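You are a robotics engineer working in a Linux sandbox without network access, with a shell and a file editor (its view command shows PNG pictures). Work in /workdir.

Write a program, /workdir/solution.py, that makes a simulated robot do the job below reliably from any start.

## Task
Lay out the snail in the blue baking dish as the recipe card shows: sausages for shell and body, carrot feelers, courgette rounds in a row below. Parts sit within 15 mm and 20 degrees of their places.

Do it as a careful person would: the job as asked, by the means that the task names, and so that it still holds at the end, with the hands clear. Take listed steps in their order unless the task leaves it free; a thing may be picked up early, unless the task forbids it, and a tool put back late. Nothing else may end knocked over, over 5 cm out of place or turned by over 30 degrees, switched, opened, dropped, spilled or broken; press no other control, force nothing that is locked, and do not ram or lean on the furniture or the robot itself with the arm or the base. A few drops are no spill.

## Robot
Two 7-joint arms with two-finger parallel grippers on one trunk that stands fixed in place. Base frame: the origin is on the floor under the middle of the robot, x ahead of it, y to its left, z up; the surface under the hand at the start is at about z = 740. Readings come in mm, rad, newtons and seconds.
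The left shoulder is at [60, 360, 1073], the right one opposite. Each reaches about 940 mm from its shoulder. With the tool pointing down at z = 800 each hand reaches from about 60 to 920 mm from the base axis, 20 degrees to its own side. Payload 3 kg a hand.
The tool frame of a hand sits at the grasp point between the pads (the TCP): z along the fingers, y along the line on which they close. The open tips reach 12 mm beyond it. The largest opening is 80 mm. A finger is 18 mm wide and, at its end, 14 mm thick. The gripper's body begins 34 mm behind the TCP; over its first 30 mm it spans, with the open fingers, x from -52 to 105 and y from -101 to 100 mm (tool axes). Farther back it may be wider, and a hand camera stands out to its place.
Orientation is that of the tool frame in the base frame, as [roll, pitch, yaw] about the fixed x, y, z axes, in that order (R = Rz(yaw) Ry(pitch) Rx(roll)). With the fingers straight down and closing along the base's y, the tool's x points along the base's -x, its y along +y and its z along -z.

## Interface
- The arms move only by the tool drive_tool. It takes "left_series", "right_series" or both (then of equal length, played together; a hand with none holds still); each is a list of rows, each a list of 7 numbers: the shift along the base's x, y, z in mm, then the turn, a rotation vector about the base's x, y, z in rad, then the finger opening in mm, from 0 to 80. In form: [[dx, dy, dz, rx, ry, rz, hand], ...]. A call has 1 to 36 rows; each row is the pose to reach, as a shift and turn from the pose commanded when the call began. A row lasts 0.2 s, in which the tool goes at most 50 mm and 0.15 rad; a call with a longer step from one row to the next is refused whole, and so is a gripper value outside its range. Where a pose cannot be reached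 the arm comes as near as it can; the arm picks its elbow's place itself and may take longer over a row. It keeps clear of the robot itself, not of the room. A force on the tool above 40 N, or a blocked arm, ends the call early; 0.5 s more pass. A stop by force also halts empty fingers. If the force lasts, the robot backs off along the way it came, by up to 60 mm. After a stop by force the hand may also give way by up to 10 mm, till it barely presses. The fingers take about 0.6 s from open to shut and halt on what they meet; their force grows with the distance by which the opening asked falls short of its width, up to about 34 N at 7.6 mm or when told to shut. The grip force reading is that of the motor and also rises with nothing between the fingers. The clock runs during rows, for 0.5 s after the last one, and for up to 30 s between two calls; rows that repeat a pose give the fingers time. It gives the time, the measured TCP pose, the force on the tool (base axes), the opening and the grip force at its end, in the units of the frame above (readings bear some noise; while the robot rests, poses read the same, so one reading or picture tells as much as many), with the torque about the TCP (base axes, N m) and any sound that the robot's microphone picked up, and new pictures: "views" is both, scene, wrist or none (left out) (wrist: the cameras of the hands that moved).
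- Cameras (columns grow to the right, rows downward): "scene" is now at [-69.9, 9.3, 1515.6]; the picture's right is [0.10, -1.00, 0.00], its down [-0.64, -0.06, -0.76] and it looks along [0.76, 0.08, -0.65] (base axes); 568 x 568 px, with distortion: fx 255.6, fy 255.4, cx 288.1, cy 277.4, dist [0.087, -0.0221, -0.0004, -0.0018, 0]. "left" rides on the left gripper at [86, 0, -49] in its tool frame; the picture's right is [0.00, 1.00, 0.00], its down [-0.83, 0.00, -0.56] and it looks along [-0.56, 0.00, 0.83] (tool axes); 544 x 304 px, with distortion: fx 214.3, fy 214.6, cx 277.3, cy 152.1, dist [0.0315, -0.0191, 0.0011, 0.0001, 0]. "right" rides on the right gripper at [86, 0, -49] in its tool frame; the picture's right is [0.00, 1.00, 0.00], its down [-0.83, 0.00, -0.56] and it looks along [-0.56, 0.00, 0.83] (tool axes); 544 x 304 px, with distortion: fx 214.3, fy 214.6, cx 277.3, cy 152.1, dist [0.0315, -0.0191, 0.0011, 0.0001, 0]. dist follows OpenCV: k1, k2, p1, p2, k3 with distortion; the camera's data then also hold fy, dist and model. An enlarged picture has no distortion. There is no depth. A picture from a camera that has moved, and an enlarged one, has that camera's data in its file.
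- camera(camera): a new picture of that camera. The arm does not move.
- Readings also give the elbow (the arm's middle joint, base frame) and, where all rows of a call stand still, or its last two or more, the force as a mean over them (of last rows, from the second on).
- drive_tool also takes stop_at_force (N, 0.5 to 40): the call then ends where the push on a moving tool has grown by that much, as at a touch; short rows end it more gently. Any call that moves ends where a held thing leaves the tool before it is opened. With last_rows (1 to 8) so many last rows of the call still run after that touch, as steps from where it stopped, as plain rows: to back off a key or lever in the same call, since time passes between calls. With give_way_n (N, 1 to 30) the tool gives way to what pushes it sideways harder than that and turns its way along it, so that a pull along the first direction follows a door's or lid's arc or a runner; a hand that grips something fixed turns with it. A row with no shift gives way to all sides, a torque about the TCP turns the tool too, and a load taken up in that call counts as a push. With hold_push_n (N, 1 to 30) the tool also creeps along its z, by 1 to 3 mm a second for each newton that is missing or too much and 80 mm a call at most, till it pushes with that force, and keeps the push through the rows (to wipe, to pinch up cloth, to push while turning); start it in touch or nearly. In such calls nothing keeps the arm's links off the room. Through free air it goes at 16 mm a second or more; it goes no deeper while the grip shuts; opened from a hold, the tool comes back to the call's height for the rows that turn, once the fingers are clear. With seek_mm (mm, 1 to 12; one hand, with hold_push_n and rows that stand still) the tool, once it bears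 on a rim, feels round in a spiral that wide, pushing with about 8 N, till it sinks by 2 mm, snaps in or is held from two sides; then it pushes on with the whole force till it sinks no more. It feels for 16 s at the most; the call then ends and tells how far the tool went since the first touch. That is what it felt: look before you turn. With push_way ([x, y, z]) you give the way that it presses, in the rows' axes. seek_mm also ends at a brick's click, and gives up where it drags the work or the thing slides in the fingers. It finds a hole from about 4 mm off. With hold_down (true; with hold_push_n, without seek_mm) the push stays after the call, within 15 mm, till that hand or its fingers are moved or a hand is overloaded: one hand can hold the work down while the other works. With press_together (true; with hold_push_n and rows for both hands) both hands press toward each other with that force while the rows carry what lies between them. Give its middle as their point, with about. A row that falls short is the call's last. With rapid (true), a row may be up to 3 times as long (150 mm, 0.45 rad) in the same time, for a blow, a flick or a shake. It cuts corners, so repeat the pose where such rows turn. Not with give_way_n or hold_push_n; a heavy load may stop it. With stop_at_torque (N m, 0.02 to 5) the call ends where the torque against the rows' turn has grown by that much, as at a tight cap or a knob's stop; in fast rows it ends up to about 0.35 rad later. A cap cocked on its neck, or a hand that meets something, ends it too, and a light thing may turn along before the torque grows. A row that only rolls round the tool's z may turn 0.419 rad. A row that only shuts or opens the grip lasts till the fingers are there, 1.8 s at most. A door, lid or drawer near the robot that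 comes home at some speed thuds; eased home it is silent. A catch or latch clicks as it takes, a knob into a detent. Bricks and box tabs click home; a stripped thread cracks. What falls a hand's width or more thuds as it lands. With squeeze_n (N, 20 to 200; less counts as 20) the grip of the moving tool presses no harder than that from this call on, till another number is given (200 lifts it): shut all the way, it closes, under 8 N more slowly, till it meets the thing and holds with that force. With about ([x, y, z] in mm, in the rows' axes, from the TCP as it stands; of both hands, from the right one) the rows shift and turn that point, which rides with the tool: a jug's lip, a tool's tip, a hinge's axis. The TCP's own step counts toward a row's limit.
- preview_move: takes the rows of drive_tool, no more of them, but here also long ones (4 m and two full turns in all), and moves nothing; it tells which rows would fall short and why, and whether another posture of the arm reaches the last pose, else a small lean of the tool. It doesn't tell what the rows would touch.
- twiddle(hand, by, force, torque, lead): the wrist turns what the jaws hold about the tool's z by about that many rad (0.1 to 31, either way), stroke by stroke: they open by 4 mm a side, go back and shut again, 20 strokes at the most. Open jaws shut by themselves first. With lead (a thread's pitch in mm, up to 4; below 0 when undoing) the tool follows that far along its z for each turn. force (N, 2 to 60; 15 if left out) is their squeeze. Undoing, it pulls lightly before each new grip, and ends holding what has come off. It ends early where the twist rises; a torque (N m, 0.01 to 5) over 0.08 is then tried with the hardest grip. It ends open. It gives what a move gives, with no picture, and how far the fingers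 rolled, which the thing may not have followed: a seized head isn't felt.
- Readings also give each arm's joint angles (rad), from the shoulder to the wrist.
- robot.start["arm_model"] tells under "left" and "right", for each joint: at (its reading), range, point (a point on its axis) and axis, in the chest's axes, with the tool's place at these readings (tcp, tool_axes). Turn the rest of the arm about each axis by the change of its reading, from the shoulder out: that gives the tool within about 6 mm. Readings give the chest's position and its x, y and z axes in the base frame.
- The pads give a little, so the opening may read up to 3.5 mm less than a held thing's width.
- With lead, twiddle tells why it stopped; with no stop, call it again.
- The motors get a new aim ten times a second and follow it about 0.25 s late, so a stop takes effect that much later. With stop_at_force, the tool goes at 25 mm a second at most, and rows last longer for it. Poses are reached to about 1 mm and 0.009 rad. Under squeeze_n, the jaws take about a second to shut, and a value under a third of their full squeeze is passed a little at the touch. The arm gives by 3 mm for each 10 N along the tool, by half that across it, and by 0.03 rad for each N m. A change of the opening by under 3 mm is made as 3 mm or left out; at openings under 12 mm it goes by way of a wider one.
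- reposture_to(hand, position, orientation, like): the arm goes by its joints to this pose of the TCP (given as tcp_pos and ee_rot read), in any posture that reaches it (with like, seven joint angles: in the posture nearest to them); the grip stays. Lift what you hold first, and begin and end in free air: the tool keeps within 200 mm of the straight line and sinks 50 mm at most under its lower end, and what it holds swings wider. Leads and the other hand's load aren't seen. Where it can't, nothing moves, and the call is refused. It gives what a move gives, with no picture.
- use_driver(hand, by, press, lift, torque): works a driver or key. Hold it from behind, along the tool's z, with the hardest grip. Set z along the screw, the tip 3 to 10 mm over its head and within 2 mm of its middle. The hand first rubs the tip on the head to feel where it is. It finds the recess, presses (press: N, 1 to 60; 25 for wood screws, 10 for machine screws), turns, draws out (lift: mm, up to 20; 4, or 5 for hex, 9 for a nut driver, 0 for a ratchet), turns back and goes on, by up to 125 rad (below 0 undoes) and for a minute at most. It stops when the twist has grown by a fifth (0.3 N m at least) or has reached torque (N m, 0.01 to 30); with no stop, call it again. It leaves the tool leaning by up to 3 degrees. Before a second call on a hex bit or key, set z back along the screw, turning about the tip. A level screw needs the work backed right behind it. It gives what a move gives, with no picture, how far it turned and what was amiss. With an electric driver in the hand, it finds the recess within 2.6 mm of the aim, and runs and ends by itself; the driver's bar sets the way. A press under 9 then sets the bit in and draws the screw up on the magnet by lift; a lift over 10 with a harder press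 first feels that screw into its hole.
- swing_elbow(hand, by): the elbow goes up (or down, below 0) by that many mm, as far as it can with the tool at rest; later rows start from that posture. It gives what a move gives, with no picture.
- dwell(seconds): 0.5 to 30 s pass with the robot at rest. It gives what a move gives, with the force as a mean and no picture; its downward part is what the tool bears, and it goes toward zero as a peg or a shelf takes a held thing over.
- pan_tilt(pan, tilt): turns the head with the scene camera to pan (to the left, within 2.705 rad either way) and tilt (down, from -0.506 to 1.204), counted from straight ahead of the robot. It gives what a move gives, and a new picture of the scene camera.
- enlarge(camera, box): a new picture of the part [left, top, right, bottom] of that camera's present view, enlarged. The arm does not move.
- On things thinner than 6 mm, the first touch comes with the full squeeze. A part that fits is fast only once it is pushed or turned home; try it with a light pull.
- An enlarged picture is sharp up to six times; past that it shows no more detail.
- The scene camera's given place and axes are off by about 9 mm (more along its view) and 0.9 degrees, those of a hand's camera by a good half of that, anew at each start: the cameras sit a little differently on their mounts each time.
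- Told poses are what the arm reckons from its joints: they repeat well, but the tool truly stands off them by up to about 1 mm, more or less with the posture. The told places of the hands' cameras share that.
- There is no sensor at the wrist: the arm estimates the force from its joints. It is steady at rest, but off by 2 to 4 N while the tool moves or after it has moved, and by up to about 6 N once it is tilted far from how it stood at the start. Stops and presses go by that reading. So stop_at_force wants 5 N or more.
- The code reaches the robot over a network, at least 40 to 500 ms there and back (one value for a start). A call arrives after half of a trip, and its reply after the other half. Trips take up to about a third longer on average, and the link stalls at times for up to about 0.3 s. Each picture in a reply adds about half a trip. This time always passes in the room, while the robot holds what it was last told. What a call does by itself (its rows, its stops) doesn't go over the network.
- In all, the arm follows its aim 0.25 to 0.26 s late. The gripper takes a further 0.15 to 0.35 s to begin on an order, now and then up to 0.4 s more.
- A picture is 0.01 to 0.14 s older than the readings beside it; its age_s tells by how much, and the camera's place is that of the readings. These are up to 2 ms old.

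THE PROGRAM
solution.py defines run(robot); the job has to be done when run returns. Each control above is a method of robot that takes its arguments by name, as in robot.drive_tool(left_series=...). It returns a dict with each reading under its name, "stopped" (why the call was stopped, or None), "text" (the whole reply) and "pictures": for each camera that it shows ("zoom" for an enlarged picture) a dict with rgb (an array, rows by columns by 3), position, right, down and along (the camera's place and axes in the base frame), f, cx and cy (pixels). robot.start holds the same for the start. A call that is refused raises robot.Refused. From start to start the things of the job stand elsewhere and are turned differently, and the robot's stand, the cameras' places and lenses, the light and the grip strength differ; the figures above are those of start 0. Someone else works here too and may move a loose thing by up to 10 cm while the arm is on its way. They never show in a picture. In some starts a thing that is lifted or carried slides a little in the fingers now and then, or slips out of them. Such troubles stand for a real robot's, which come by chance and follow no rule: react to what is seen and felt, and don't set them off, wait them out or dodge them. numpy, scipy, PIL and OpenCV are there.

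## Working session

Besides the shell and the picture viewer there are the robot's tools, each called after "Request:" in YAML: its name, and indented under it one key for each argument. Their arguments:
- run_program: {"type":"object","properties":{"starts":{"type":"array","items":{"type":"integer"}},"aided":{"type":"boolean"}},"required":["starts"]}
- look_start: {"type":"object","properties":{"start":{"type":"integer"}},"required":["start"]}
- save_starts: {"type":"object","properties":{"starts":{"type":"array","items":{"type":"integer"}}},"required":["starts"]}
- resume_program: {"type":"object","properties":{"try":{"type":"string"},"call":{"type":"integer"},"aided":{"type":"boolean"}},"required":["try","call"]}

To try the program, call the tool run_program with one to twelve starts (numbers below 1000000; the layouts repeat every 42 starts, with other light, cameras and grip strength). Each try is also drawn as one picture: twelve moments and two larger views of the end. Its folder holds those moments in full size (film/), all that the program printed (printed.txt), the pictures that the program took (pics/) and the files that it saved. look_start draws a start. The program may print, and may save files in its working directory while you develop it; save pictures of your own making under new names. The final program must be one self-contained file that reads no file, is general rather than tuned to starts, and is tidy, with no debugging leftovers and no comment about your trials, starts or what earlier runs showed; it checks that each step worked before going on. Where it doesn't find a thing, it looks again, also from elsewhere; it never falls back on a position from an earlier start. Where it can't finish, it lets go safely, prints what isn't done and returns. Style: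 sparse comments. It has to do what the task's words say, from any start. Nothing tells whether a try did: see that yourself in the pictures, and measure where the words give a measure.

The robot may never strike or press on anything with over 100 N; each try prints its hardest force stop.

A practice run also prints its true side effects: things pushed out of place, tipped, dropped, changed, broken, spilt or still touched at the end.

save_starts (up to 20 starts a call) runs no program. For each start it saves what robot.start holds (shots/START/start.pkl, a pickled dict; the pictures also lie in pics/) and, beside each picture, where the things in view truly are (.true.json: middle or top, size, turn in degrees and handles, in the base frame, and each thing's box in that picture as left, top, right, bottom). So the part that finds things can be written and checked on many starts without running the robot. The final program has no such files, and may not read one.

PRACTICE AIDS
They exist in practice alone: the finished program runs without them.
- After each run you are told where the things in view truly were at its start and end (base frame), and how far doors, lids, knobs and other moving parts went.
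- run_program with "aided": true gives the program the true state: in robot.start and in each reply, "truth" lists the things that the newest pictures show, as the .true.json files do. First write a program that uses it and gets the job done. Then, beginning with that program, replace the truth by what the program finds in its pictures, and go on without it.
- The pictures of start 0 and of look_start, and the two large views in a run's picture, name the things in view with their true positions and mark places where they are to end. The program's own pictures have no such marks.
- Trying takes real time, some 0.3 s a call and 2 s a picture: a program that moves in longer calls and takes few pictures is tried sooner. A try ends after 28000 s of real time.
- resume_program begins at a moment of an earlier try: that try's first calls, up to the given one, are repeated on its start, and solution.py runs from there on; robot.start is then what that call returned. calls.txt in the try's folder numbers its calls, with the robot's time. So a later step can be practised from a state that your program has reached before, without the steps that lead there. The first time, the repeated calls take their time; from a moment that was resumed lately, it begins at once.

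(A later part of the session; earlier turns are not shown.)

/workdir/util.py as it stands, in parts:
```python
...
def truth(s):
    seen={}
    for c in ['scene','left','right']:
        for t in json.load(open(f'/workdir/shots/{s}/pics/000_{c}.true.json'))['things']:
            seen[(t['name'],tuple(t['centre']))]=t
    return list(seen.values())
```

```bash
cd /workdir && ls && ls runs | tail -20 && cat src/a_geom.py
```

```text
base1.py
cal1.py
collect1.py
dishfit.py
lib.py
m2.py
mont.py
pics
plan.py
runs
shots
solution.py
src
start0
stats.py
t_perc.py
tmp
util.py
v1.py
v2.py
v3.py
v4.py
v5.py
002_start1
003_start0
003_start1
004_start0
005_start0
006_start0
007_start0
007_start1
007_start13
007_start17
007_start6
007_start7
008_start0
009_start0
"""Lay out the sausage snail of the recipe card in the blue baking dish. Lengths are in mm."""
import copy

import cv2
import numpy as np
from scipy.ndimage import map_coordinates, uniform_filter1d
from scipy.spatial.transform import Rotation

TABLE_Z, BOARD_Z, FLOOR_Z, RIM_Z = 740.0, 752.0, 758.0, 792.0
UP = np.array([0.0, 0.0, 1.0])
DOWN = np.diag([-1.0, 1.0, -1.0])
TIP = 12.4

# The card's view from above, step by step: kind, middle (right of and above the dish's middle), turn in degrees.
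RECIPE = [
    [("round", x, -95.3, 0) for x in (150, 100, 50, 0, -50, -100, -150)],
    [("horseshoe", -64.0, 17.8, 90), ("tight", -24.0, 34.8, -90), ("long", -85.1, 63.1, 45),
     ("long", -85.2, -27.5, 135), ("short", -4.4, 69.8, -45), ("short", -4.4, -0.5, -135)],
    [("straight", 12.5, -52.6, 0), ("straight", 85.5, -12.0, 68), ("carrot", 86.0, 71.6, 108),
     ("carrot", 137.3, 61.5, 50)],
]


# ---------------------------------------------------------------- geometry

def norm(a):
    return np.linalg.norm(a, axis=-1)


def unit(a):
    return a / (norm(a)[..., None] + 1e-12)


def dot(a, b):
    return (a * b).sum(-1)


def rot(vector):
    return Rotation.from_rotvec(np.array(vector, float)).as_matrix()


def rotvec(matrix):
    return Rotation.from_matrix(matrix).as_rotvec()


def rot_z(angle):
    return rot(np.multiply.outer(angle, UP))


def wrap(angle):
    return (angle + np.pi) % (2 * np.pi) - np.pi


def swing(a, b):
    """The shortest turn from direction a to direction b, as a rotation vector."""
    axis = np.cross(a, b)
    return unit(axis) * np.arctan2(norm(axis), dot(a, b))[..., None]


def rect_distance(points, hx, hy, corner=0.0):
    x, y = abs(points[..., 0]) - hx + corner, abs(points[..., 1]) - hy + corner
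    return np.hypot(np.maximum(x, 0), np.maximum(y, 0)) + np.minimum(np.maximum(x, y), 0) - corner


def extrude(flat, height):
    return np.hypot(np.maximum(flat, 0), np.maximum(height, 0)) + np.minimum(np.maximum(flat, height), 0)


def rect_loop(hx, hy, corner, step):
    """Points round a rounded rectangle, and their outward normals."""
    points, normals = [], []
    for i, signs in enumerate([(1, 1, 0), (-1, 1, 0), (-1, -1, 0), (1, -1, 0)]):
        centre = np.array([hx - corner, hy - corner, 0]) * signs
        for a in (i + np.linspace(0, 1, 7 if corner else 2)) * np.pi / 2:
            normals.append(np.array([np.cos(a), np.sin(a), 0]))
            points.append(centre + corner * normals[-1])
        start, normal, length = points[-1], normals[-1], 2 * ((hy if i % 2 else hx) - corner)
        for s in np.linspace(0, length, int(length / step) + 2)[1:-1]:
            points.append(start + s * np.cross(UP, normal))
            normals.append(normal)
    return np.array(points), np.array(normals)


def facing(normals, outward):
    return normals * np.where(dot(normals, outward) < 0, -1, 1)[:, None]


class Tube:
    """A sausage: an arc along x that bulges toward +y, with round ends."""
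    colour, radius, half_height = "meat", 9.3, 9.0

    def __init__(self, bend, half_length):
        self.bend, self.half_length, self.half_angle = bend, half_length, half_length / bend
        self.hub = -bend * (1 + np.cos(self.half_angle)) / 2
        self.beads, self.tangents = self.spine(np.linspace(-half_length, half_length, 15))
        self.bead_radius = self.radius
        ball = unit(np.array([(x, y, z) for x in (-1, 0, 1) for y in (-1, 0, 1) for z in (-1, 0, 1) if x or y or z]))
        self.skin = (self.beads[:, None] + ball * [self.radius, self.radius, self.half_height]).reshape(-1, 3)
        self.skin = self.skin[self.distance(self.skin) > -0.6]

    def spine(self, s):
        a = np.asarray(s) / self.bend
        return (np.stack([self.bend * np.sin(a), self.hub + self.bend * np.cos(a), 0 * a], -1),
                np.stack([np.cos(a), -np.sin(a), 0 * a], -1))

    def distance(self, points):
        x, y = points[..., 0], points[..., 1] - self.hub
        a = np.clip(np.arctan2(x, y), -self.half_angle, self.half_angle)
        return np.sqrt((x - self.bend * np.sin(a)) ** 2 + (y - self.bend * np.cos(a)) ** 2
                       + points[..., 2] ** 2) - self.radius

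    def outline(self, eye):
        sight = unit(self.beads - eye)
        side = unit(np.cross(self.tangents, sight))
        centres, normals = [self.beads, self.beads], [side, -side]
        a = np.linspace(0, np.pi, 9)[1:-1, None]
        for i, way in ((0, -1), (-1, 1)):
            centres.append(np.tile(self.beads[i], (len(a), 1)))
            normals.append(np.cos(a) * side[i] + way * np.sin(a) * np.cross(sight[i], side[i]))
        normals = np.vstack(normals)
        points = np.vstack(centres) + self.radius * normals
        free = norm(np.cross(self.beads - eye, unit(points - eye)[:, None])).min(1) > self.radius - 0.4
        return points[free], normals[free]


class Slab:
    """An upright prism on a rounded rectangle."""

    def __init__(self, colour, hx, hy, corner, half_height, step=5.0):
        self.colour, self.size, self.half_height = colour, (hx, hy, corner), half_height
        self.loop, self.normals = rect_loop(hx, hy, corner, step)
        self.skin = np.vstack([self.loop + z * half_height * UP for z in (-1, 0, 1)])
        self.beads, self.bead_radius = (self.loop - 0.8 * half_height * self.normals)[::2], 1.25 * half_height

    def distance(self, points):
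        return extrude(rect_distance(points, *self.size), abs(points[..., 2]) - self.half_height)

    def outline(self, eye):
        front = dot(self.loop - eye, self.normals) < 0
        points, normals = [], []
        for way in (1, -1):
            edge = self.loop + way * self.half_height * UP
            shown = front != (way * eye[2] > self.half_height)
            across = unit(np.cross(np.cross(UP, self.normals), edge - eye))
            points.append(edge[shown])
            normals.append(facing(across, self.normals + way * UP)[shown])
        flip = front != np.roll(front, 1)
        for z in (-0.5, 0, 0.5):
            edge = (self.loop + np.roll(self.loop, 1, 0))[flip] / 2 + z * self.half_height * UP
            points.append(edge)
            normals.append(facing(unit(np.cross(UP, edge - eye)), edge))
        return np.vstack(points), np.vstack(normals)


class Dish:
    """Its origin is the middle of the rim."""
    colour, size, half_height = "blue", (135.0, 190.0, 25.0), RIM_Z - 2.5 - BOARD_Z

    def __init__(self):
        self.loop, self.normals = rect_loop(*self.size, 12.0)

    def distance(self, points):
        flat, z = rect_distance(points, *self.size), points[..., 2]
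        return np.minimum(extrude(abs(flat + 0.5) - 3.5, z - 2.5), extrude(flat, z + RIM_Z - 2.5 - FLOOR_Z))

    def outline(self, eye):
        sight = unit(self.loop - eye)
        normals = facing(unit(np.cross(np.cross(UP, self.normals), sight)), self.normals)
        shown = dot(sight, self.normals) > -0.12
        return (self.loop + 2.5 * normals)[shown], normals[shown]


SHAPES = {
    "long": Tube(71.0, 44.2), "short": Tube(54.3, 31.0), "horseshoe": Tube(37.0, 46.8), "tight": Tube(20.2, 19.4),
    "straight": Tube(1e4, 38.2), "carrot": Slab("orange", 25, 6.5, 0, 6.5), "round": Slab("green", 18, 18, 18, 7),
    "board": Slab("white", 170, 430, 0, 6, 20.0), "dish": Dish(),
}
PERIOD = {"round": np.pi / 12, "straight": np.pi, "carrot": np.pi}


class Body:
    def __init__(self, kind, p=(0, 0, 0), R=np.eye(3)):
        self.kind, self.shape = kind, SHAPES[kind]
        self.p, self.R = np.array(p, float), R
        self.flat, self.known, self.views = True, False, []

    def moved(self, p, R):
        other = copy.copy(self)
        other.p, other.R = np.array(p, float), R
        return other

    def local(self, points):
        return (points - self.p) @ self.R

    def world(self, points):
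        return points @ self.R.T + self.p

    def distance(self, points):
        return self.shape.distance(self.local(points))

    @property
    def yaw(self):
        return np.arctan2(self.R[1, 0], self.R[0, 0])

    @property
    def tilt(self):
        return np.arccos(min(abs(self.R[2, 2]), 1.0))

    def face_up(self):
        """Of the poses that look alike, take the one with z uppermost."""
        if self.kind == "straight":
            y = unit(np.cross(UP, self.R[:, 0]))
            self.R = np.column_stack([self.R[:, 0], y, np.cross(self.R[:, 0], y)])
        elif self.kind == "carrot":
            self.R = max((self.R @ rot([k * np.pi / 2, 0, 0]) for k in range(4)), key=lambda R: R[2, 2])
        elif self.R[2, 2] < 0:
            self.R = self.R @ DOWN

    def offset(self, other):
        """How far apart two poses of a part are, in mm and rad."""
        period = PERIOD.get(self.kind, 2 * np.pi)
        turn = abs((self.yaw - other.yaw + period / 2) % period - period / 2)
        return norm(self.p - other.p), 0.0 if self.kind == "round" else turn


class World:
    """The table with the board, the dish, the card that leans behind them, and the parts."""
    CARD_FOOT, CARD_MIDDLE, CARD_HALF, CARD_LEAN = 198.0, 17.0, 218.0, 0.34

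    def __init__(self, x, y, yaw):
        self.dish = Body("dish", (x, y, RIM_Z - 2.5), rot_z(yaw))
        self.board = Body("board", (x, y, BOARD_Z - 6), rot_z(yaw))
        self.parts = [Body(slot[0]) for step in RECIPE for slot in step]

    def goal(self, slot):
        kind, right, above, turn = slot
        p = self.dish.world(np.array([above, -right, 0.0]))
        p[2] = FLOOR_Z + SHAPES[kind].half_height
        return Body(kind, p, rot_z(self.dish.yaw + np.radians(turn - 90)))

    def level(self, points):
        on_board = rect_distance(self.board.local(points), *self.board.shape.size) < 0
        in_dish = rect_distance(self.dish.local(points), *Dish.size) < 0
        return np.where(in_dish, FLOOR_Z, np.where(on_board, BOARD_Z, TABLE_Z))

    def behind_card(self, local):
        return (local[..., 0] - self.CARD_FOOT - self.CARD_LEAN * (local[..., 2] + 6)) / np.hypot(1, self.CARD_LEAN)

    def fixed_distance(self, points):
        local = self.board.local(points)
        card = extrude(-self.behind_card(local), abs(local[..., 1] - self.CARD_MIDDLE) - self.CARD_HALF) - 3
        return np.minimum.reduce([points[..., 2] - TABLE_Z, self.board.shape.distance(local),
                                  self.dish.distance(points), card])

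    def others(self, skip=None):
        return [part for part in self.parts if part.known and part is not skip]

    def part_distance(self, points, skip=None):
        result = np.full(points.shape[:-1], 60.0)
        for part in self.others(skip):
            near = (abs(points - part.p) < (90, 90, 50)).all(-1)
            result[near] = np.minimum(result[near], part.distance(points[near]))
        return result

    def distance(self, points, skip=None):
        return np.minimum(self.fixed_distance(points), self.part_distance(points, skip))

    def hidden(self, eye, points):
        """Whether the board's edge, the dish's wall or the card stands between the eye and the points."""
        def sight_at(z):
            return points + (eye - points) * ((z - points[:, 2]) / (eye[2] - points[:, 2]))[:, None]
        board = (points[:, 2] < BOARD_Z - 0.5) & (self.board.distance(sight_at(BOARD_Z)) < 1)
        foot, rim = (rect_distance(self.dish.local(q), *Dish.size) for q in (points, sight_at(RIM_Z)))
        wall = (points[:, 2] < RIM_Z - 8) & ((foot * rim < 0) | (abs(rim) < 6))
        a, b = self.board.local(points), self.board.local(eye)
        depth_a, depth_b = self.behind_card(a), self.behind_card(b)
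        crossing = a[:, 1] + (b[1] - a[:, 1]) * depth_a / np.maximum(depth_a - depth_b, 1e-6)
        return board | wall | ((depth_a > 0) & (abs(crossing - self.CARD_MIDDLE) < self.CARD_HALF))


def finger_points(opening):
    """The outline of both fingers in the tool frame: a block at the tip, flaring out toward the hand."""
    one = [(x, y, z) for x in (-9, -3, 3, 9) for y, z in
           ((0, TIP), (7, TIP), (14, TIP), (14, 7), (14, 2), (14, -3), (17.5, -9), (21, -15), (24.5, -21), (29, -29))]
    one = np.array(one + [(x, 0, 5) for x in (-9, 9)], float)
    one = one + np.multiply.outer(np.asarray(opening) / 2, (0, 1, 0))[..., None, :]
    return np.concatenate([one, one * (1, -1, 1)], -2)


HAND_POINTS = np.vstack([rect_loop(30, 101, 0, 16)[0] - 34 * UP, rect_loop(52, 101, 0, 40)[0] - 62 * UP,
                         rect_loop(20, 23, 0, 16)[0] + (86, 0, -36), rect_loop(24, 23, 0, 30)[0] + (94, 0, -70),
                         rect_loop(11, 60, 0, 16)[0] + (-41, 0, -40)])
HAND_MARGIN = 6.0
```

```bash
cd /workdir && cat src/b_vision.py
```

```text
# ---------------------------------------------------------------- vision

class Camera:
    """A camera's white point, and its mounting error as a shift and turn in its own axes."""

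    def __init__(self):
        self.white, self.shift, self.turn = np.zeros(3), np.zeros(3), np.zeros(3)


class View:
    def __init__(self, picture, camera, tool=None):
        self.camera, self.rgb, self.scores = camera, picture["rgb"], {}
        u, _, vt = np.linalg.svd(np.array([picture["right"], picture["down"], picture["along"]], float))
        self.told_R, self.told_p = u @ vt, np.array(picture["position"], float)
        self.f = np.array([picture["f"], picture.get("fy", picture["f"])])
        self.centre = np.array([picture["cx"], picture["cy"]])
        self.lens = np.array(picture.get("dist", np.zeros(5)), float)
        self.tool, self.mask = tool, None

    @property
    def p(self):
        return self.told_p + self.camera.shift @ self.told_R

    @property
    def R(self):
        return self.told_R @ rot(self.camera.turn @ self.told_R).T

    def project(self, points):
        q = (points - self.p) @ self.R.T
        x, y = (q[..., k] / np.maximum(q[..., 2], 1e-3) for k in (0, 1))
        r2 = np.minimum(x * x + y * y, 2.6)
        k1, k2, p1, p2, k3 = self.lens
        gain = 1 + r2 * (k1 + r2 * (k2 + r2 * k3))
        x, y = x * gain + 2 * p1 * x * y + p2 * (r2 + 2 * x * x), y * gain + p1 * (r2 + 2 * y * y) + 2 * p2 * x * y
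        return np.clip(np.stack([x, y], -1) * self.f + self.centre, -5000, 5000)

    def shows(self, points):
        """Whether the points fall in the picture, clear of the fingers."""
        if self.mask is None:
            self.mask = np.zeros(self.rgb.shape[:2], np.uint8)
            self.mask[3:-3, 3:-3] = 1
            if self.tool:
                p, R, opening = self.tool
                for finger in np.split(finger_points(opening), 2):
                    root = finger[finger[:, 2] < 0]
                    for piece in (finger[finger[:, 2] > -4] - 1.5 * UP, np.vstack([root, root * (1, 1, 0) - 34 * UP])):
                        hull = cv2.convexHull(np.int32(self.project(piece @ R.T + p)))
                        cv2.fillPoly(self.mask, [hull], 0)
                        cv2.polylines(self.mask, [hull], True, 0, 6)
        pixels = np.int32(np.clip(self.project(points) + 0.5, 0, np.array(self.mask.shape[::-1]) - 1))
        return self.mask[pixels[..., 1], pixels[..., 0]] > 0

    def log_colour(self):
        return np.log(cv2.GaussianBlur(self.rgb.astype(np.float32), (0, 0), 0.8) + 8)

    def score(self, colour, points):
        """How much the picture has that colour at the points, from 0 to 1."""
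        if colour not in self.scores:
            red, green, blue = np.moveaxis(self.log_colour() - self.camera.white, -1, 0)
            u, v = red - green, green - blue
            orange = np.minimum((u + v - 0.5) / 0.36, (v - 0.7 * u + 0.02) / 0.14)
            value = {"meat": np.minimum((u - 0.65 * v - 0.05) / 0.15, 1 - orange), "orange": orange,
                     "green": (np.minimum(v - 1.4 * u, v - 0.85 * u) - 0.03) / 0.1,
                     "blue": -(u + v + 0.05) / 0.24, "white": 1.25 - (u + v) / 0.28}[colour]
            self.scores[colour] = np.clip(value, 0, 1).astype(np.float32)
        pixels = self.project(points)
        return map_coordinates(self.scores[colour], [pixels[..., 1], pixels[..., 0]], order=1, mode="nearest")

    def merit(self, points):
        """Near, steep views count the most."""
        sight = self.p - points
        return self.shows(points) * (sight[..., 2] / norm(sight)) * (200 / norm(sight))


def balance_white(world, views):
    grid = np.array([(x, side * y, 6.0) for x in range(-150, 151, 15) for y in range(250, 411, 15) for side in (1, -1)])
    points = world.board.world(grid)
    for camera in {view.camera for view in views}:
        samples = []
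        for view in (view for view in views if view.camera is camera):
            pixels = np.int32(view.project(points[view.shows(points) & ~world.hidden(view.p, points)]))
            samples.append(view.log_colour()[pixels[:, 1], pixels[:, 0]])
            view.scores = {}
        samples = np.vstack(samples)
        camera.white = np.median(samples - samples[:, 1:2], 0)


def overlapped(world, view, points, colour, skip):
    """Whether another part covers the points in the view, or joins them in the same colour."""
    result = np.zeros(len(points), bool)
    eye = view.p
    sight, depth = unit(points - eye), norm(points - eye)
    for part in world.others(skip):
        if norm(np.cross(part.p - eye, sight)).min(initial=99) < 60:
            beads = part.world(part.shape.beads) - eye
            along = sight @ beads.T
            near = dot(beads, beads) - along ** 2 < (part.shape.bead_radius + 1.0) ** 2
            result |= (near & ((along < depth[:, None] + 5) | (part.shape.colour == colour))).any(1)
    return result


def find_edges(world, body, view, span, skip):
    """Visible outline points of a body, their normals, the way from them to the seen edge, and px per mm."""
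    eye = view.p
    points, normals = body.shape.outline(body.local(eye))
    points, normals = body.world(points), normals @ body.R.T
    shown = view.shows(points) & view.shows(points + normals) & ~world.hidden(eye, points + 0.6 * UP)
    points, normals = points[shown], normals[shown]
    shown = ~overlapped(world, view, points, body.shape.colour, skip)
    points, normals = points[shown], normals[shown]
    scale = norm(view.project(points + normals) - view.project(points))
    if not len(points):
        return points, normals, scale, scale
    pitch = np.maximum(0.5 / scale, 0.3)
    count = int(span / np.median(pitch)) + 8
    steps = np.arange(-count, count + 1)
    profile = view.score(body.shape.colour, points[:, None] + (pitch[:, None] * steps)[..., None] * normals[:, None])
    smooth = uniform_filter1d(profile, 5, axis=1)
    drop = smooth[:, :-9] - smooth[:, 9:]
    above, below = profile[:, 4:-5], profile[:, 5:-4]
    valid = (above >= 0.5) & (below < 0.5) & (drop > 0.4)
    way = pitch[:, None] * (steps[4:-5] + (above - 0.5) / np.maximum(above - below, 1e-6))
    pick = np.arange(len(points)), np.where(valid, drop - 0.4 * abs(way) / span, -9).argmax(1)
    return points, normals, np.where(valid[pick], way[pick], np.nan), scale


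def adjust(world, bodies, views, spans, stiffness, cameras=(), skip=None):
    """Move the bodies, and the mounts of the given cameras, till the outlines lie on the seen edges.

    stiffness(body) weighs a body's shift and turn away from the pose that it had before."""
    anchors = [(body.p.copy(), body.R, stiffness(body)) for body in bodies]
    size = 7 * len(bodies) + 6 * len(cameras)
    for span in spans:
        rows, ways, prior, pull = [], [], np.zeros((size, size)), np.zeros(size)
        for i, body in enumerate(bodies):
            k = 7 * i
            p, R, weight = anchors[i]
            prior[k:k + 6, k:k + 6], prior[k + 6, k + 6] = weight, 8.0
            pull[k:k + 6] = weight @ np.r_[p - body.p, rotvec(R @ body.R.T)]
            for view in views:
                points, normals, way, scale = find_edges(world, body, view, span, skip or body)
                seen = ~np.isnan(way)
                points, normals, scale = points[seen], normals[seen], np.minimum(scale[seen], 2.0)
                row = np.zeros((len(points), size))
                row[:, k:k + 7] = np.c_[normals, np.cross(points - body.p, normals), 1 / scale]
                if view.camera in cameras:
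                    j = 7 * len(bodies) + 6 * cameras.index(view.camera)
                    row[:, j:j + 6] = -np.c_[normals @ view.told_R.T, np.cross(points - view.p, normals) @ view.told_R.T]
                rows.append(row * scale[:, None])
                ways.append(way[seen] * scale)
        for i, camera in enumerate(cameras):
            j = 7 * len(bodies) + 6 * i
            weight = np.array([5, 5, 12, 0.012, 0.012, 0.012]) ** -2.0
            prior[j:j + 6, j:j + 6], pull[j:j + 6] = np.diag(weight), -weight * np.r_[camera.shift, camera.turn]
        rows, ways, step = np.vstack(rows), np.concatenate(ways), np.zeros(size)
        for width in (0.6 * span, 0.3 * span, 0.25 * span):
            weighted = rows.T / (1 + ((ways - rows @ step) / width) ** 2)
            step = np.linalg.solve(weighted @ rows + prior, weighted @ ways + pull)
        for i, body in enumerate(bodies):
            body.p, body.R = body.p + step[7 * i:7 * i + 3], rot(step[7 * i + 3:7 * i + 6]) @ body.R
        for i, camera in enumerate(cameras):
            change = step[7 * len(bodies) + 6 * i:][:6]
            camera.shift, camera.turn = camera.shift + change[:3], camera.turn + change[3:]


def leeway(*sigmas):
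    return np.diag(np.array(sigmas, float) ** -2)


def sliding(body):
    return leeway(20, 20, 0.01, 1e-4, 1e-4, 0.5)


def floating(body):
    return leeway(20, 20, 8, 0.4, 0.4, 0.5)


def agreement(world, body, views, skip=None):
    """The share of the visible outline that lies on an edge, and how many of its points are visible."""
    hits = total = 0
    for view in views:
        _, _, way, scale = find_edges(world, body, view, 3.0, skip or body)
        miss = np.nan_to_num(way, nan=99.0) / np.maximum(1.6 / scale, 1.4)
        hits, total = hits + (1 / (1 + miss ** 4)).sum(), total + len(way)
    return hits / max(total, 1), total


def best_views(body, views, count=4):
    merit = [view.merit(body.world(body.shape.beads)).mean() for view in views]
    return [views[i] for i in np.argsort(merit)[::-1][:count] if merit[i] > 0.12]


def laid_flat(world, body):
    flat = body.moved(body.p, rot(swing(body.R[:, 2], UP)) @ body.R)
    flat.p[2], flat.flat = world.level(body.p) + body.shape.half_height, True
    return flat


def fit(world, guess, views, spans, skip):
    """The pose near the guess that the views show, taken as flat where that fits as well; and its agreement."""
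    free = guess.moved(guess.p, guess.R)
    free.views, free.flat = views, False
    adjust(world, [free], views, spans, floating, skip=skip)
    free.face_up()
    quality, total = agreement(world, free, views, skip)
    flat = laid_flat(world, free)
    if free.tilt < 0.2 and abs(flat.p[2] - free.p[2]) < 5:
        adjust(world, [flat], views, (3, 2), sliding, skip=skip)
        flat_quality = agreement(world, flat, views, skip)[0]
        if flat_quality > quality - 0.06 and world.fixed_distance(flat.world(flat.shape.skin)).min() > -2:
            return flat, max(quality, flat_quality) * (total >= 20)
    sunk = world.fixed_distance(free.world(free.shape.skin)).min() < -6
    return free, quality * (total >= 20 and not sunk)


def adopt(part, found):
    part.p, part.R, part.flat, part.views, part.known = found.p, found.R, found.flat, found.views, True


def template_guesses(world, kind, blob, grid):
    """Flat poses of that kind which cover the blob of the top-down map best."""
    shape, cell = SHAPES[kind], norm(grid[0, 1] - grid[0, 0])
    span = np.arange(-30, 31) * cell
    patch = np.stack([*np.meshgrid(span, span, indexing="ij"), np.zeros((61, 61))], -1)
    found = []
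    for yaw in [0.0] if kind == "round" else np.arange(0, PERIOD.get(kind, 2 * np.pi), np.pi / 12):
        distance = shape.distance(patch @ rot_z(yaw))
        inside, ring = distance < 0, (distance > 2) & (distance < 9)
        match = cv2.filter2D(blob, -1, np.float32(inside / inside.sum() - 0.7 * ring / ring.sum()),
                             borderType=cv2.BORDER_CONSTANT)
        at = np.unravel_index(match.argmax(), match.shape)
        found.append((match[at], laid_flat(world, Body(kind, grid[at], rot_z(world.board.yaw + yaw)))))
    found.sort(key=lambda pair: -pair[0])
    guesses = []
    for match, guess in found:
        if match > max(0.3, found[0][0] - 0.25) and all(guess.offset(other)[1] > 1 for other in guesses):
            guesses.append(guess)
    return guesses[:2]


def detect(world, views):
    """Look in the views for the parts whose places aren't known."""
    xs, ys = np.meshgrid(np.arange(-340, 300, 2.0), np.arange(-590, 590, 2.0), indexing="ij")
    grid = world.board.world(np.stack([xs, ys, 0 * xs + 14], -1))
    points = grid.reshape(-1, 3)
    weights = [(view.merit(points) * ~world.hidden(view.p, points)) ** 6 for view in views]
    for colour in sorted({part.shape.colour for part in world.parts if not part.known}):
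        chart = sum(w * view.score(colour, points) for w, view in zip(weights, views)) / (sum(weights) + 1e-5)
        chart = cv2.morphologyEx(np.float32(chart.reshape(xs.shape)), cv2.MORPH_CLOSE, np.ones((2, 2)))
        tried = {}
        while True:
            missing = {part.kind: part for part in world.parts if not part.known and part.shape.colour == colour}
            for part in world.others():
                near = norm(grid - part.p) < 70
                chart[near] *= part.distance(grid[near] * (1, 1, 0) + part.p[2] * UP) > 3
            solid = cv2.morphologyEx(np.uint8(chart > 0.45), cv2.MORPH_OPEN, np.ones((4, 4)))
            count, labels, stats, _ = cv2.connectedComponentsWithStats(solid)
            options = []
            for i in (i for i in range(1, count) if 50 < stats[i, 4] < 3000):
                left, top, width, height, _ = stats[i]
                box = np.s_[max(top - 12, 0):top + height + 12, max(left - 12, 0):left + width + 12]
                for kind in missing:
                    key = (kind, *stats[i])
                    if key not in tried:
                        tried[key] = fit_blob(world, kind, chart[box] * (labels[box] == i), grid[box], views)
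                    options.append((*tried[key], key))
            found, quality, key = max(options, key=lambda option: option[1], default=(None, 0, None))
            if quality < 0.62:
                break
            adopt(missing[found.kind], found)
            tried[key] = None, 0


def fit_blob(world, kind, blob, grid, views):
    best = None, 0.0
    for leans in ([(0, 0)], [(0.7, 0), (-0.7, 0)] + [(0, 0.7), (0, -0.7), (1.5, 0), (0, 1.5)] * (kind == "round")):
        for guess in template_guesses(world, kind, blob, grid):
            chosen = best_views(guess, views)
            for lean in leans if chosen else ():
                start = guess.moved(guess.p, guess.R @ rot([*lean, 0]))
                best = max(best, fit(world, start, chosen, (12, 9, 6, 4, 3, 2), start), key=lambda pair: pair[1])
        if not 0.4 < best[1] < 0.85:
            break
    return best


def track(world, part, view):
    """Confirm or correct a part's pose by a new view; a part that isn't there any more becomes unknown."""
    if view.merit(part.world(part.shape.beads)).mean() < 0.45 or agreement(world, part, [view])[1] < 18:
        return
    trial = part.moved(part.p, part.R)
    adjust(world, [trial], [view], (9, 6, 4, 3, 2), sliding, skip=part)
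    shift, turn = trial.offset(part)
    quality = agreement(world, trial, [view], part)[0]
    if quality > 0.55 and shift < 2.5 and turn < 0.07 and part.views:
        part.views = best_views(part, part.views + [view])
        adjust(world, [part], part.views, (3, 2), sliding if part.flat else floating)
    elif quality > 0.7 and part.flat and world.level(trial.p) == world.level(part.p):
        trial.views = [view]
        adopt(part, trial)
    else:
        part.known = False


def spot_dish(view):
    """The dish's rough place (x, y, yaw) in a view from the head, or None."""
    xs, ys = np.meshgrid(np.arange(300, 1100, 4.0), np.arange(-600, 600, 4.0), indexing="ij")
    grid = np.stack([xs, ys, 0 * xs + (FLOOR_Z + RIM_Z) / 2], -1)
    colour = view.log_colour()
    pixels = view.project(grid)
    blue = map_coordinates(colour[..., 2] - colour[..., 0], [pixels[..., 1], pixels[..., 0]], order=1)
    for threshold in (0.26, 0.2, 0.34, 0.14, 0.42, 0.08):
        mask = cv2.morphologyEx(np.uint8(blue > threshold), cv2.MORPH_CLOSE, np.ones((3, 3)))
        mask = cv2.morphologyEx(mask, cv2.MORPH_OPEN, np.ones((7, 7)))
        for contour in cv2.findContours(mask, cv2.RETR_EXTERNAL, cv2.CHAIN_APPROX_NONE)[0]:
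            (x, y), (a, b), angle = cv2.minAreaRect(np.float32(grid[contour[:, 0, 1], contour[:, 0, 0], :2]))
            if 245 < min(a, b) < 320 and 360 < max(a, b) < 425 and 16 * cv2.contourArea(contour) > 0.8 * a * b:
                return x, y, wrap(2 * np.radians(angle + (90 if a > b else 0))) / 2
    return None
```

```bash
cd /workdir && cat t_perc.py base1.py collect1.py util.py m2.py
```

```text
import sys,pickle,time,util
from lib import *
np.set_printoptions(suppress=True,linewidth=200,precision=1)
def loadrun(path):
    cams={'left':Camera(),'right':Camera(),'scene':Camera()}; out=[]
    for tag,st in pickle.load(open(path,'rb')):
        for k,c in st['pictures'].items():
            tool=None if k=='scene' else (np.array(st[k+'_tcp_pos']),Rotation.from_euler('xyz',st[k+'_ee_rot']).as_matrix(),st[k+'_opening'])
            v=View(c,cams[k],tool); v.tag=tag; v.name=k; out.append(v)
    return cams,out
def perceive(path):
    cams,vs=loadrun(path)
    w=World(*spot_dish([v for v in vs if v.name=='scene'][0]))
    hv=[v for v in vs if v.name!='scene' and v.tag!='park']; cal=[v for v in hv if v.tag=='cal']
    balance_white(w,hv)
    adjust(w,[w.dish],cal,(30,20,12),sliding)
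    cl=[cams['left'],cams['right']]
    adjust(w,[w.dish],cal,(20,12,8,5,3,2,2),sliding,cl)
    w.board=w.board.moved(w.dish.p*(1,1,0)+(BOARD_Z-6)*UP,w.dish.R)
    for v in hv: v.mask=None
    balance_white(w,hv)
    adjust(w,[w.board],hv,(20,10,5,3),sliding)
    detect(w,hv)
    return w,cams,hv
def compare(w,T):
    E=[];msg=[]
    for t in T:
        kind={'courgette':'round'}.get(t['name'].split()[0],t['name'].split()[0])
        c=[p for p in w.parts if p.kind==kind and p.known]
        if not c: msg.append(f'MISSING {kind}'); continue
        p=min(c,key=lambda p:norm(p.p-t['centre'])); d=p.p-t['centre']
        per=PERIOD.get(kind,2*np.pi); dy=0 if kind=='round' else np.degrees((p.yaw-np.radians(t['yaw'])+np.pi/2)%np.pi-np.pi/2)
        tt=t['tilt']; tt=0 if tt in (90,180) or (kind=='straight' and tt>30) else tt
        dt=np.degrees(p.tilt)-tt; E.append([*d,dy,dt])
        if norm(d)>2.2 or abs(dy)>4 or abs(dt)>6: msg.append(f"{kind} {t['centre']} d{d} dyaw{dy:.0f} tilt {np.degrees(p.tilt):.0f}/{t['tilt']} q{agreement(w,p,p.views)[0]:.2f}")
    return np.array(E),msg
if __name__=='__main__':
    for s in map(int,sys.argv[2:]):
        t0=time.time(); w,cams,hv=perceive(f'runs/{sys.argv[1]}_start{s}/log.pkl')
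        E,msg=compare(w,util.truth(s%42))
        print(s,w.dish.p[:2],f'{np.degrees(w.dish.yaw):.2f}',w.board.p[:2]-w.dish.p[:2],'n',sum(p.known for p in w.parts),'mean',E.mean(0),'sd',E.std(0),'minq',round(min(agreement(w,p,p.views)[0] for p in w.others()),2),f'{time.time()-t0:.0f}s')
        for m in msg: print('    ',m)
import numpy as np, cv2, pickle
from scipy.spatial.transform import Rotation as Rot
D=Rot.from_euler('xyz',[np.pi,0,np.pi])
Ry=lambda a: Rot.from_euler('y',a,degrees=True)
Rz=lambda a: Rot.from_euler('z',a,degrees=True)
class B:
    def __init__(s,robot): s.r=robot; s.st=robot.start; s.log=[]
    def go(s,tag,op=80,views='wrist',**tg):
        ds={}
        for h,(p,R) in tg.items():
            ds[h]=(np.array(p)-s.st[h+'_tcp_pos'],(R*Rot.from_euler('xyz',s.st[h+'_ee_rot']).inv()).as_rotvec())
        n=int(max(max(np.linalg.norm(d)/45,np.linalg.norm(rv)/.14) for d,rv in ds.values()))+1
        kw={h+'_series':[list(d*min(i,n)/n)+list(rv*min(i,n)/n)+[op] for i in range(1,n+2)] for h,(d,rv) in ds.items()}
        s.st=s.r.drive_tool(views=views,**kw)
        for h,(p,R) in tg.items():
            e=np.linalg.norm(np.array(p)-s.st[h+'_tcp_pos'])
            if e>3: print(tag,h,'off',round(e),s.st[h+'_joint angles'])
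        s.log.append((tag,{k:v for k,v in s.st.items()}))
        return s.st
def onz(c,uv,z):
    K=np.array([[c['f'],0,c['cx']],[0,c.get('fy',c['f']),c['cy']],[0,0,1.]])
    n=cv2.undistortPoints(np.asarray(uv,float).reshape(-1,1,2),K,np.array(c.get('dist',[0]*5),float)).reshape(-1,2)
    d=np.c_[n,np.ones(len(n))]@np.array([c['right'],c['down'],c['along']]); p=np.array(c['position']); return p+d*((z-p[2])/d[:,2:])
import numpy as np, cv2, pickle
from scipy.spatial.transform import Rotation as Rot
D=Rot.from_euler('xyz',[np.pi,0,np.pi])
Ry=lambda a: Rot.from_euler('y',a,degrees=True)
Rz=lambda a: Rot.from_euler('z',a,degrees=True)
class B:
    def __init__(s,robot): s.r=robot; s.st=robot.start; s.log=[]
    def go(s,tag,op=80,views='wrist',**tg):
        ds={}
        for h,(p,R) in tg.items():
            ds[h]=(np.array(p)-s.st[h+'_tcp_pos'],(R*Rot.from_euler('xyz',s.st[h+'_ee_rot']).inv()).as_rotvec())
        n=int(max(max(np.linalg.norm(d)/45,np.linalg.norm(rv)/.14) for d,rv in ds.values()))+1
        kw={h+'_series':[list(d*min(i,n)/n)+list(rv*min(i,n)/n)+[op] for i in range(1,n+2)] for h,(d,rv) in ds.items()}
        s.st=s.r.drive_tool(views=views,**kw)
        for h,(p,R) in tg.items():
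            e=np.linalg.norm(np.array(p)-s.st[h+'_tcp_pos'])
            if e>3: print(tag,h,'off',round(e),s.st[h+'_joint angles'])
        s.log.append((tag,{k:v for k,v in s.st.items()}))
        return s.st
def onz(c,uv,z):
    K=np.array([[c['f'],0,c['cx']],[0,c.get('fy',c['f']),c['cy']],[0,0,1.]])
    n=cv2.undistortPoints(np.asarray(uv,float).reshape(-1,1,2),K,np.array(c.get('dist',[0]*5),float)).reshape(-1,2)
    d=np.c_[n,np.ones(len(n))]@np.array([c['right'],c['down'],c['along']]); p=np.array(c['position']); return p+d*((z-p[2])/d[:,2:])
def run(robot):
    b=B(robot)
    st=b.go('park',views='both',left=([520,520,1020],Ry(10)*D),right=([520,-480,1020],Ry(10)*D))
    c=st['pictures']['scene']; im=cv2.GaussianBlur(c['rgb'].astype(np.float32),(0,0),1)
    m=((im[...,2]-im[...,0])/(im[...,2]+im[...,0]+10)>0.13)
    v,u=np.nonzero(m); P=onz(c,np.c_[u,v],775); ok=(P[:,0]>400)&(P[:,0]<1000)&(abs(P[:,1]-50)<420)
    m=np.zeros(m.shape,np.uint8); m[v[ok],u[ok]]=1; m=cv2.morphologyEx(m,cv2.MORPH_OPEN,np.ones((5,5)))
    k=max(cv2.findContours(m,cv2.RETR_EXTERNAL,cv2.CHAIN_APPROX_NONE)[0],key=cv2.contourArea)[:,0]
    (x,y),sz,a=cv2.minAreaRect(onz(c,k,780)[:,:2].astype(np.float32)); print('dish',round(x),round(y),np.round(sz),round(a,1))
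    for h,sg in (('right',-1),('left',1)):
        b.go('cal',**{h:([x-70,y+sg*60,1000],D)})
        b.go('cal',**{h:([x-60,y+sg*20,930],Rz(sg*45)*D)})
        b.go('cal',**{h:([x-30,y+sg*130,1000],Rz(-sg*90)*D)})
        b.go('park',views='none',**{h:([520,sg*500,1020],D)})
    b.go('near',left=([x-180,y+330,980],Ry(15)*D),right=([x-180,y-330,980],Ry(15)*D))
    b.go('far',left=([x-10,y+340,960],Ry(5)*D),right=([x-10,y-340,960],Ry(5)*D))
    b.go('side',left=([x-60,y+440,960],Rz(-70)*D),right=([x-60,y-440,960],Rz(70)*D))
    pickle.dump(b.log,open('log.pkl','wb'))
import json, numpy as np, cv2, pickle
def load(path):
    path=path.replace('.png','')
    c=json.load(open(path+'.json'))
    c['rgb']=cv2.imread(path+'.png')[...,::-1].copy()
    return c
def KD(c):
    K=np.array([[c['f'],0,c['cx']],[0,c.get('fy',c['f']),c['cy']],[0,0,1.]])
    return K,np.array(c.get('dist',[0]*5),float)
def Rm(c): return np.array([c['right'],c['down'],c['along']],float)
def proj(c,P):
    K,D=KD(c); q=(np.asarray(P,float).reshape(-1,3)-c['position'])@Rm(c).T
    return cv2.projectPoints(q,np.zeros(3),np.zeros(3),K,D)[0].reshape(-1,2)
def rays(c,uv):
    K,D=KD(c); n=cv2.undistortPoints(np.asarray(uv,float).reshape(-1,1,2),K,D).reshape(-1,2)
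    d=np.c_[n,np.ones(len(n))]@Rm(c); return d/np.linalg.norm(d,axis=1,keepdims=True)
def onz(c,uv,z):
    d=rays(c,uv); p=np.array(c['position']); return p+d*((z-p[2])/d[:,2:])
def truth(s):
    seen={}
    for c in ['scene','left','right']:
        for t in json.load(open(f'/workdir/shots/{s}/pics/000_{c}.true.json'))['things']:
            seen[(t['name'],tuple(t['centre']))]=t
    return list(seen.values())
import pickle,sys,numpy as np,cv2
L=[]
for tag,st in pickle.load(open(sys.argv[1],'rb')):
    if tag=='park' and 'scene' not in st['pictures']: continue
    for k,c in st['pictures'].items():
        if k!='scene': L.append(c['rgb'])
L=L[:15]
while len(L)%3: L.append(L[0]*0)
cv2.imwrite('tmp/b.png',np.vstack([np.hstack(L[i:i+3]) for i in range(0,len(L),3)])[...,::-1])
```

```bash
cd /workdir && python m2.py runs/007_start7/log.pkl && ls start0/pics shots/7/pics runs/007_start7 && python -c "
import util
for t in util.truth(7): print(t)
"
```

```text
runs/007_start7:
calls.txt
film
film.png
log.pkl
pics
printed.txt
solution.py

shots/7/pics:
000_left.json
000_left.png
000_left.true.json
000_right.json
000_right.png
000_right.true.json
000_scene.json
000_scene.png
000_scene.true.json

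start0/pics:
000_left.json
000_left.png
000_right.json
000_right.png
000_scene.json
000_scene.png
{'name': 'tight curled sausage', 'centre': [530.0, 510.0, 752.0], 'size': [52.0, 28.0, 18.0], 'yaw': 69.0, 'tilt': 45, 'foot_top_z': [733.0, 772.0]}
{'name': 'horseshoe sausage', 'centre': [775.0, 444.0, 761.0], 'size': [90.0, 45.0, 18.0], 'yaw': -160.0, 'tilt': 0, 'foot_top_z': [752.0, 770.0]}
{'name': 'short curved sausage', 'centre': [651.0, 516.0, 761.0], 'size': [78.0, 27.0, 18.0], 'yaw': 136.0, 'tilt': 0, 'foot_top_z': [752.0, 770.0]}
{'name': 'short curved sausage', 'centre': [730.0, 561.0, 761.0], 'size': [78.0, 27.0, 18.0], 'yaw': -102.0, 'tilt': 0, 'foot_top_z': [752.0, 770.0]}
{'name': 'long curved sausage', 'centre': [908.0, 494.0, 749.0], 'size': [102.0, 31.0, 18.0], 'yaw': -88.0, 'tilt': 0, 'foot_top_z': [740.0, 758.0], 'box': [558, 197, 562, 205]}
{'name': 'long curved sausage', 'centre': [515.0, 404.0, 749.0], 'size': [102.0, 31.0, 18.0], 'yaw': -111.0, 'tilt': 0, 'foot_top_z': [740.0, 758.0]}
{'name': 'straight sausage', 'centre': [577.0, -204.0, 761.0], 'size': [95.0, 19.0, 18.0], 'yaw': -109.0, 'tilt': 0, 'foot_top_z': [752.0, 770.0], 'box': [225, 11, 297, 52]}
{'name': 'straight sausage', 'centre': [863.0, -251.0, 761.0], 'size': [95.0, 19.0, 18.0], 'yaw': 1.0, 'tilt': 0, 'foot_top_z': [752.0, 770.0], 'box': [238, 172, 251, 209]}
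{'name': 'carrot stick', 'centre': [850.0, -72.0, 758.0], 'size': [50.0, 13.0, 13.0], 'yaw': -90.0, 'tilt': 0, 'foot_top_z': [752.0, 765.0], 'box': [319, 182, 347, 190]}
{'name': 'carrot stick', 'centre': [897.0, -92.0, 756.0], 'size': [50.0, 13.0, 13.0], 'yaw': 164.0, 'tilt': 23, 'foot_top_z': [740.0, 772.0], 'box': [313, 194, 328, 208]}
{'name': 'courgette round', 'centre': [785.0, -75.0, 759.0], 'size': [36.0, 36.0, 14.0], 'yaw': -90.0, 'tilt': 0, 'foot_top_z': [752.0, 766.0], 'box': [326, 150, 347, 170]}
{'name': 'courgette round', 'centre': [791.0, -173.0, 759.0], 'size': [36.0, 36.0, 14.0], 'yaw': 62.0, 'tilt': 0, 'foot_top_z': [752.0, 766.0], 'box': [274, 153, 293, 172]}
{'name': 'courgette round', 'centre': [705.0, -141.0, 759.0], 'size': [36.0, 36.0, 14.0], 'yaw': 81.0, 'tilt': 0, 'foot_top_z': [752.0, 766.0], 'box': [292, 110, 315, 133]}
{'name': 'courgette round', 'centre': [781.0, -268.0, 755.0], 'size': [36.0, 36.0, 14.0], 'yaw': -105.0, 'tilt': 32, 'foot_top_z': [738.0, 773.0], 'box': [222, 147, 242, 167]}
{'name': 'courgette round', 'centre': [543.0, 108.0, 756.0], 'size': [36.0, 36.0, 14.0], 'yaw': -88.0, 'tilt': 35, 'foot_top_z': [739.0, 772.0], 'box': [495, -9, 534, 20]}
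{'name': 'courgette round', 'centre': [514.0, -24.0, 747.0], 'size': [36.0, 36.0, 14.0], 'yaw': 2.0, 'tilt': 0, 'foot_top_z': [740.0, 754.0]}
```

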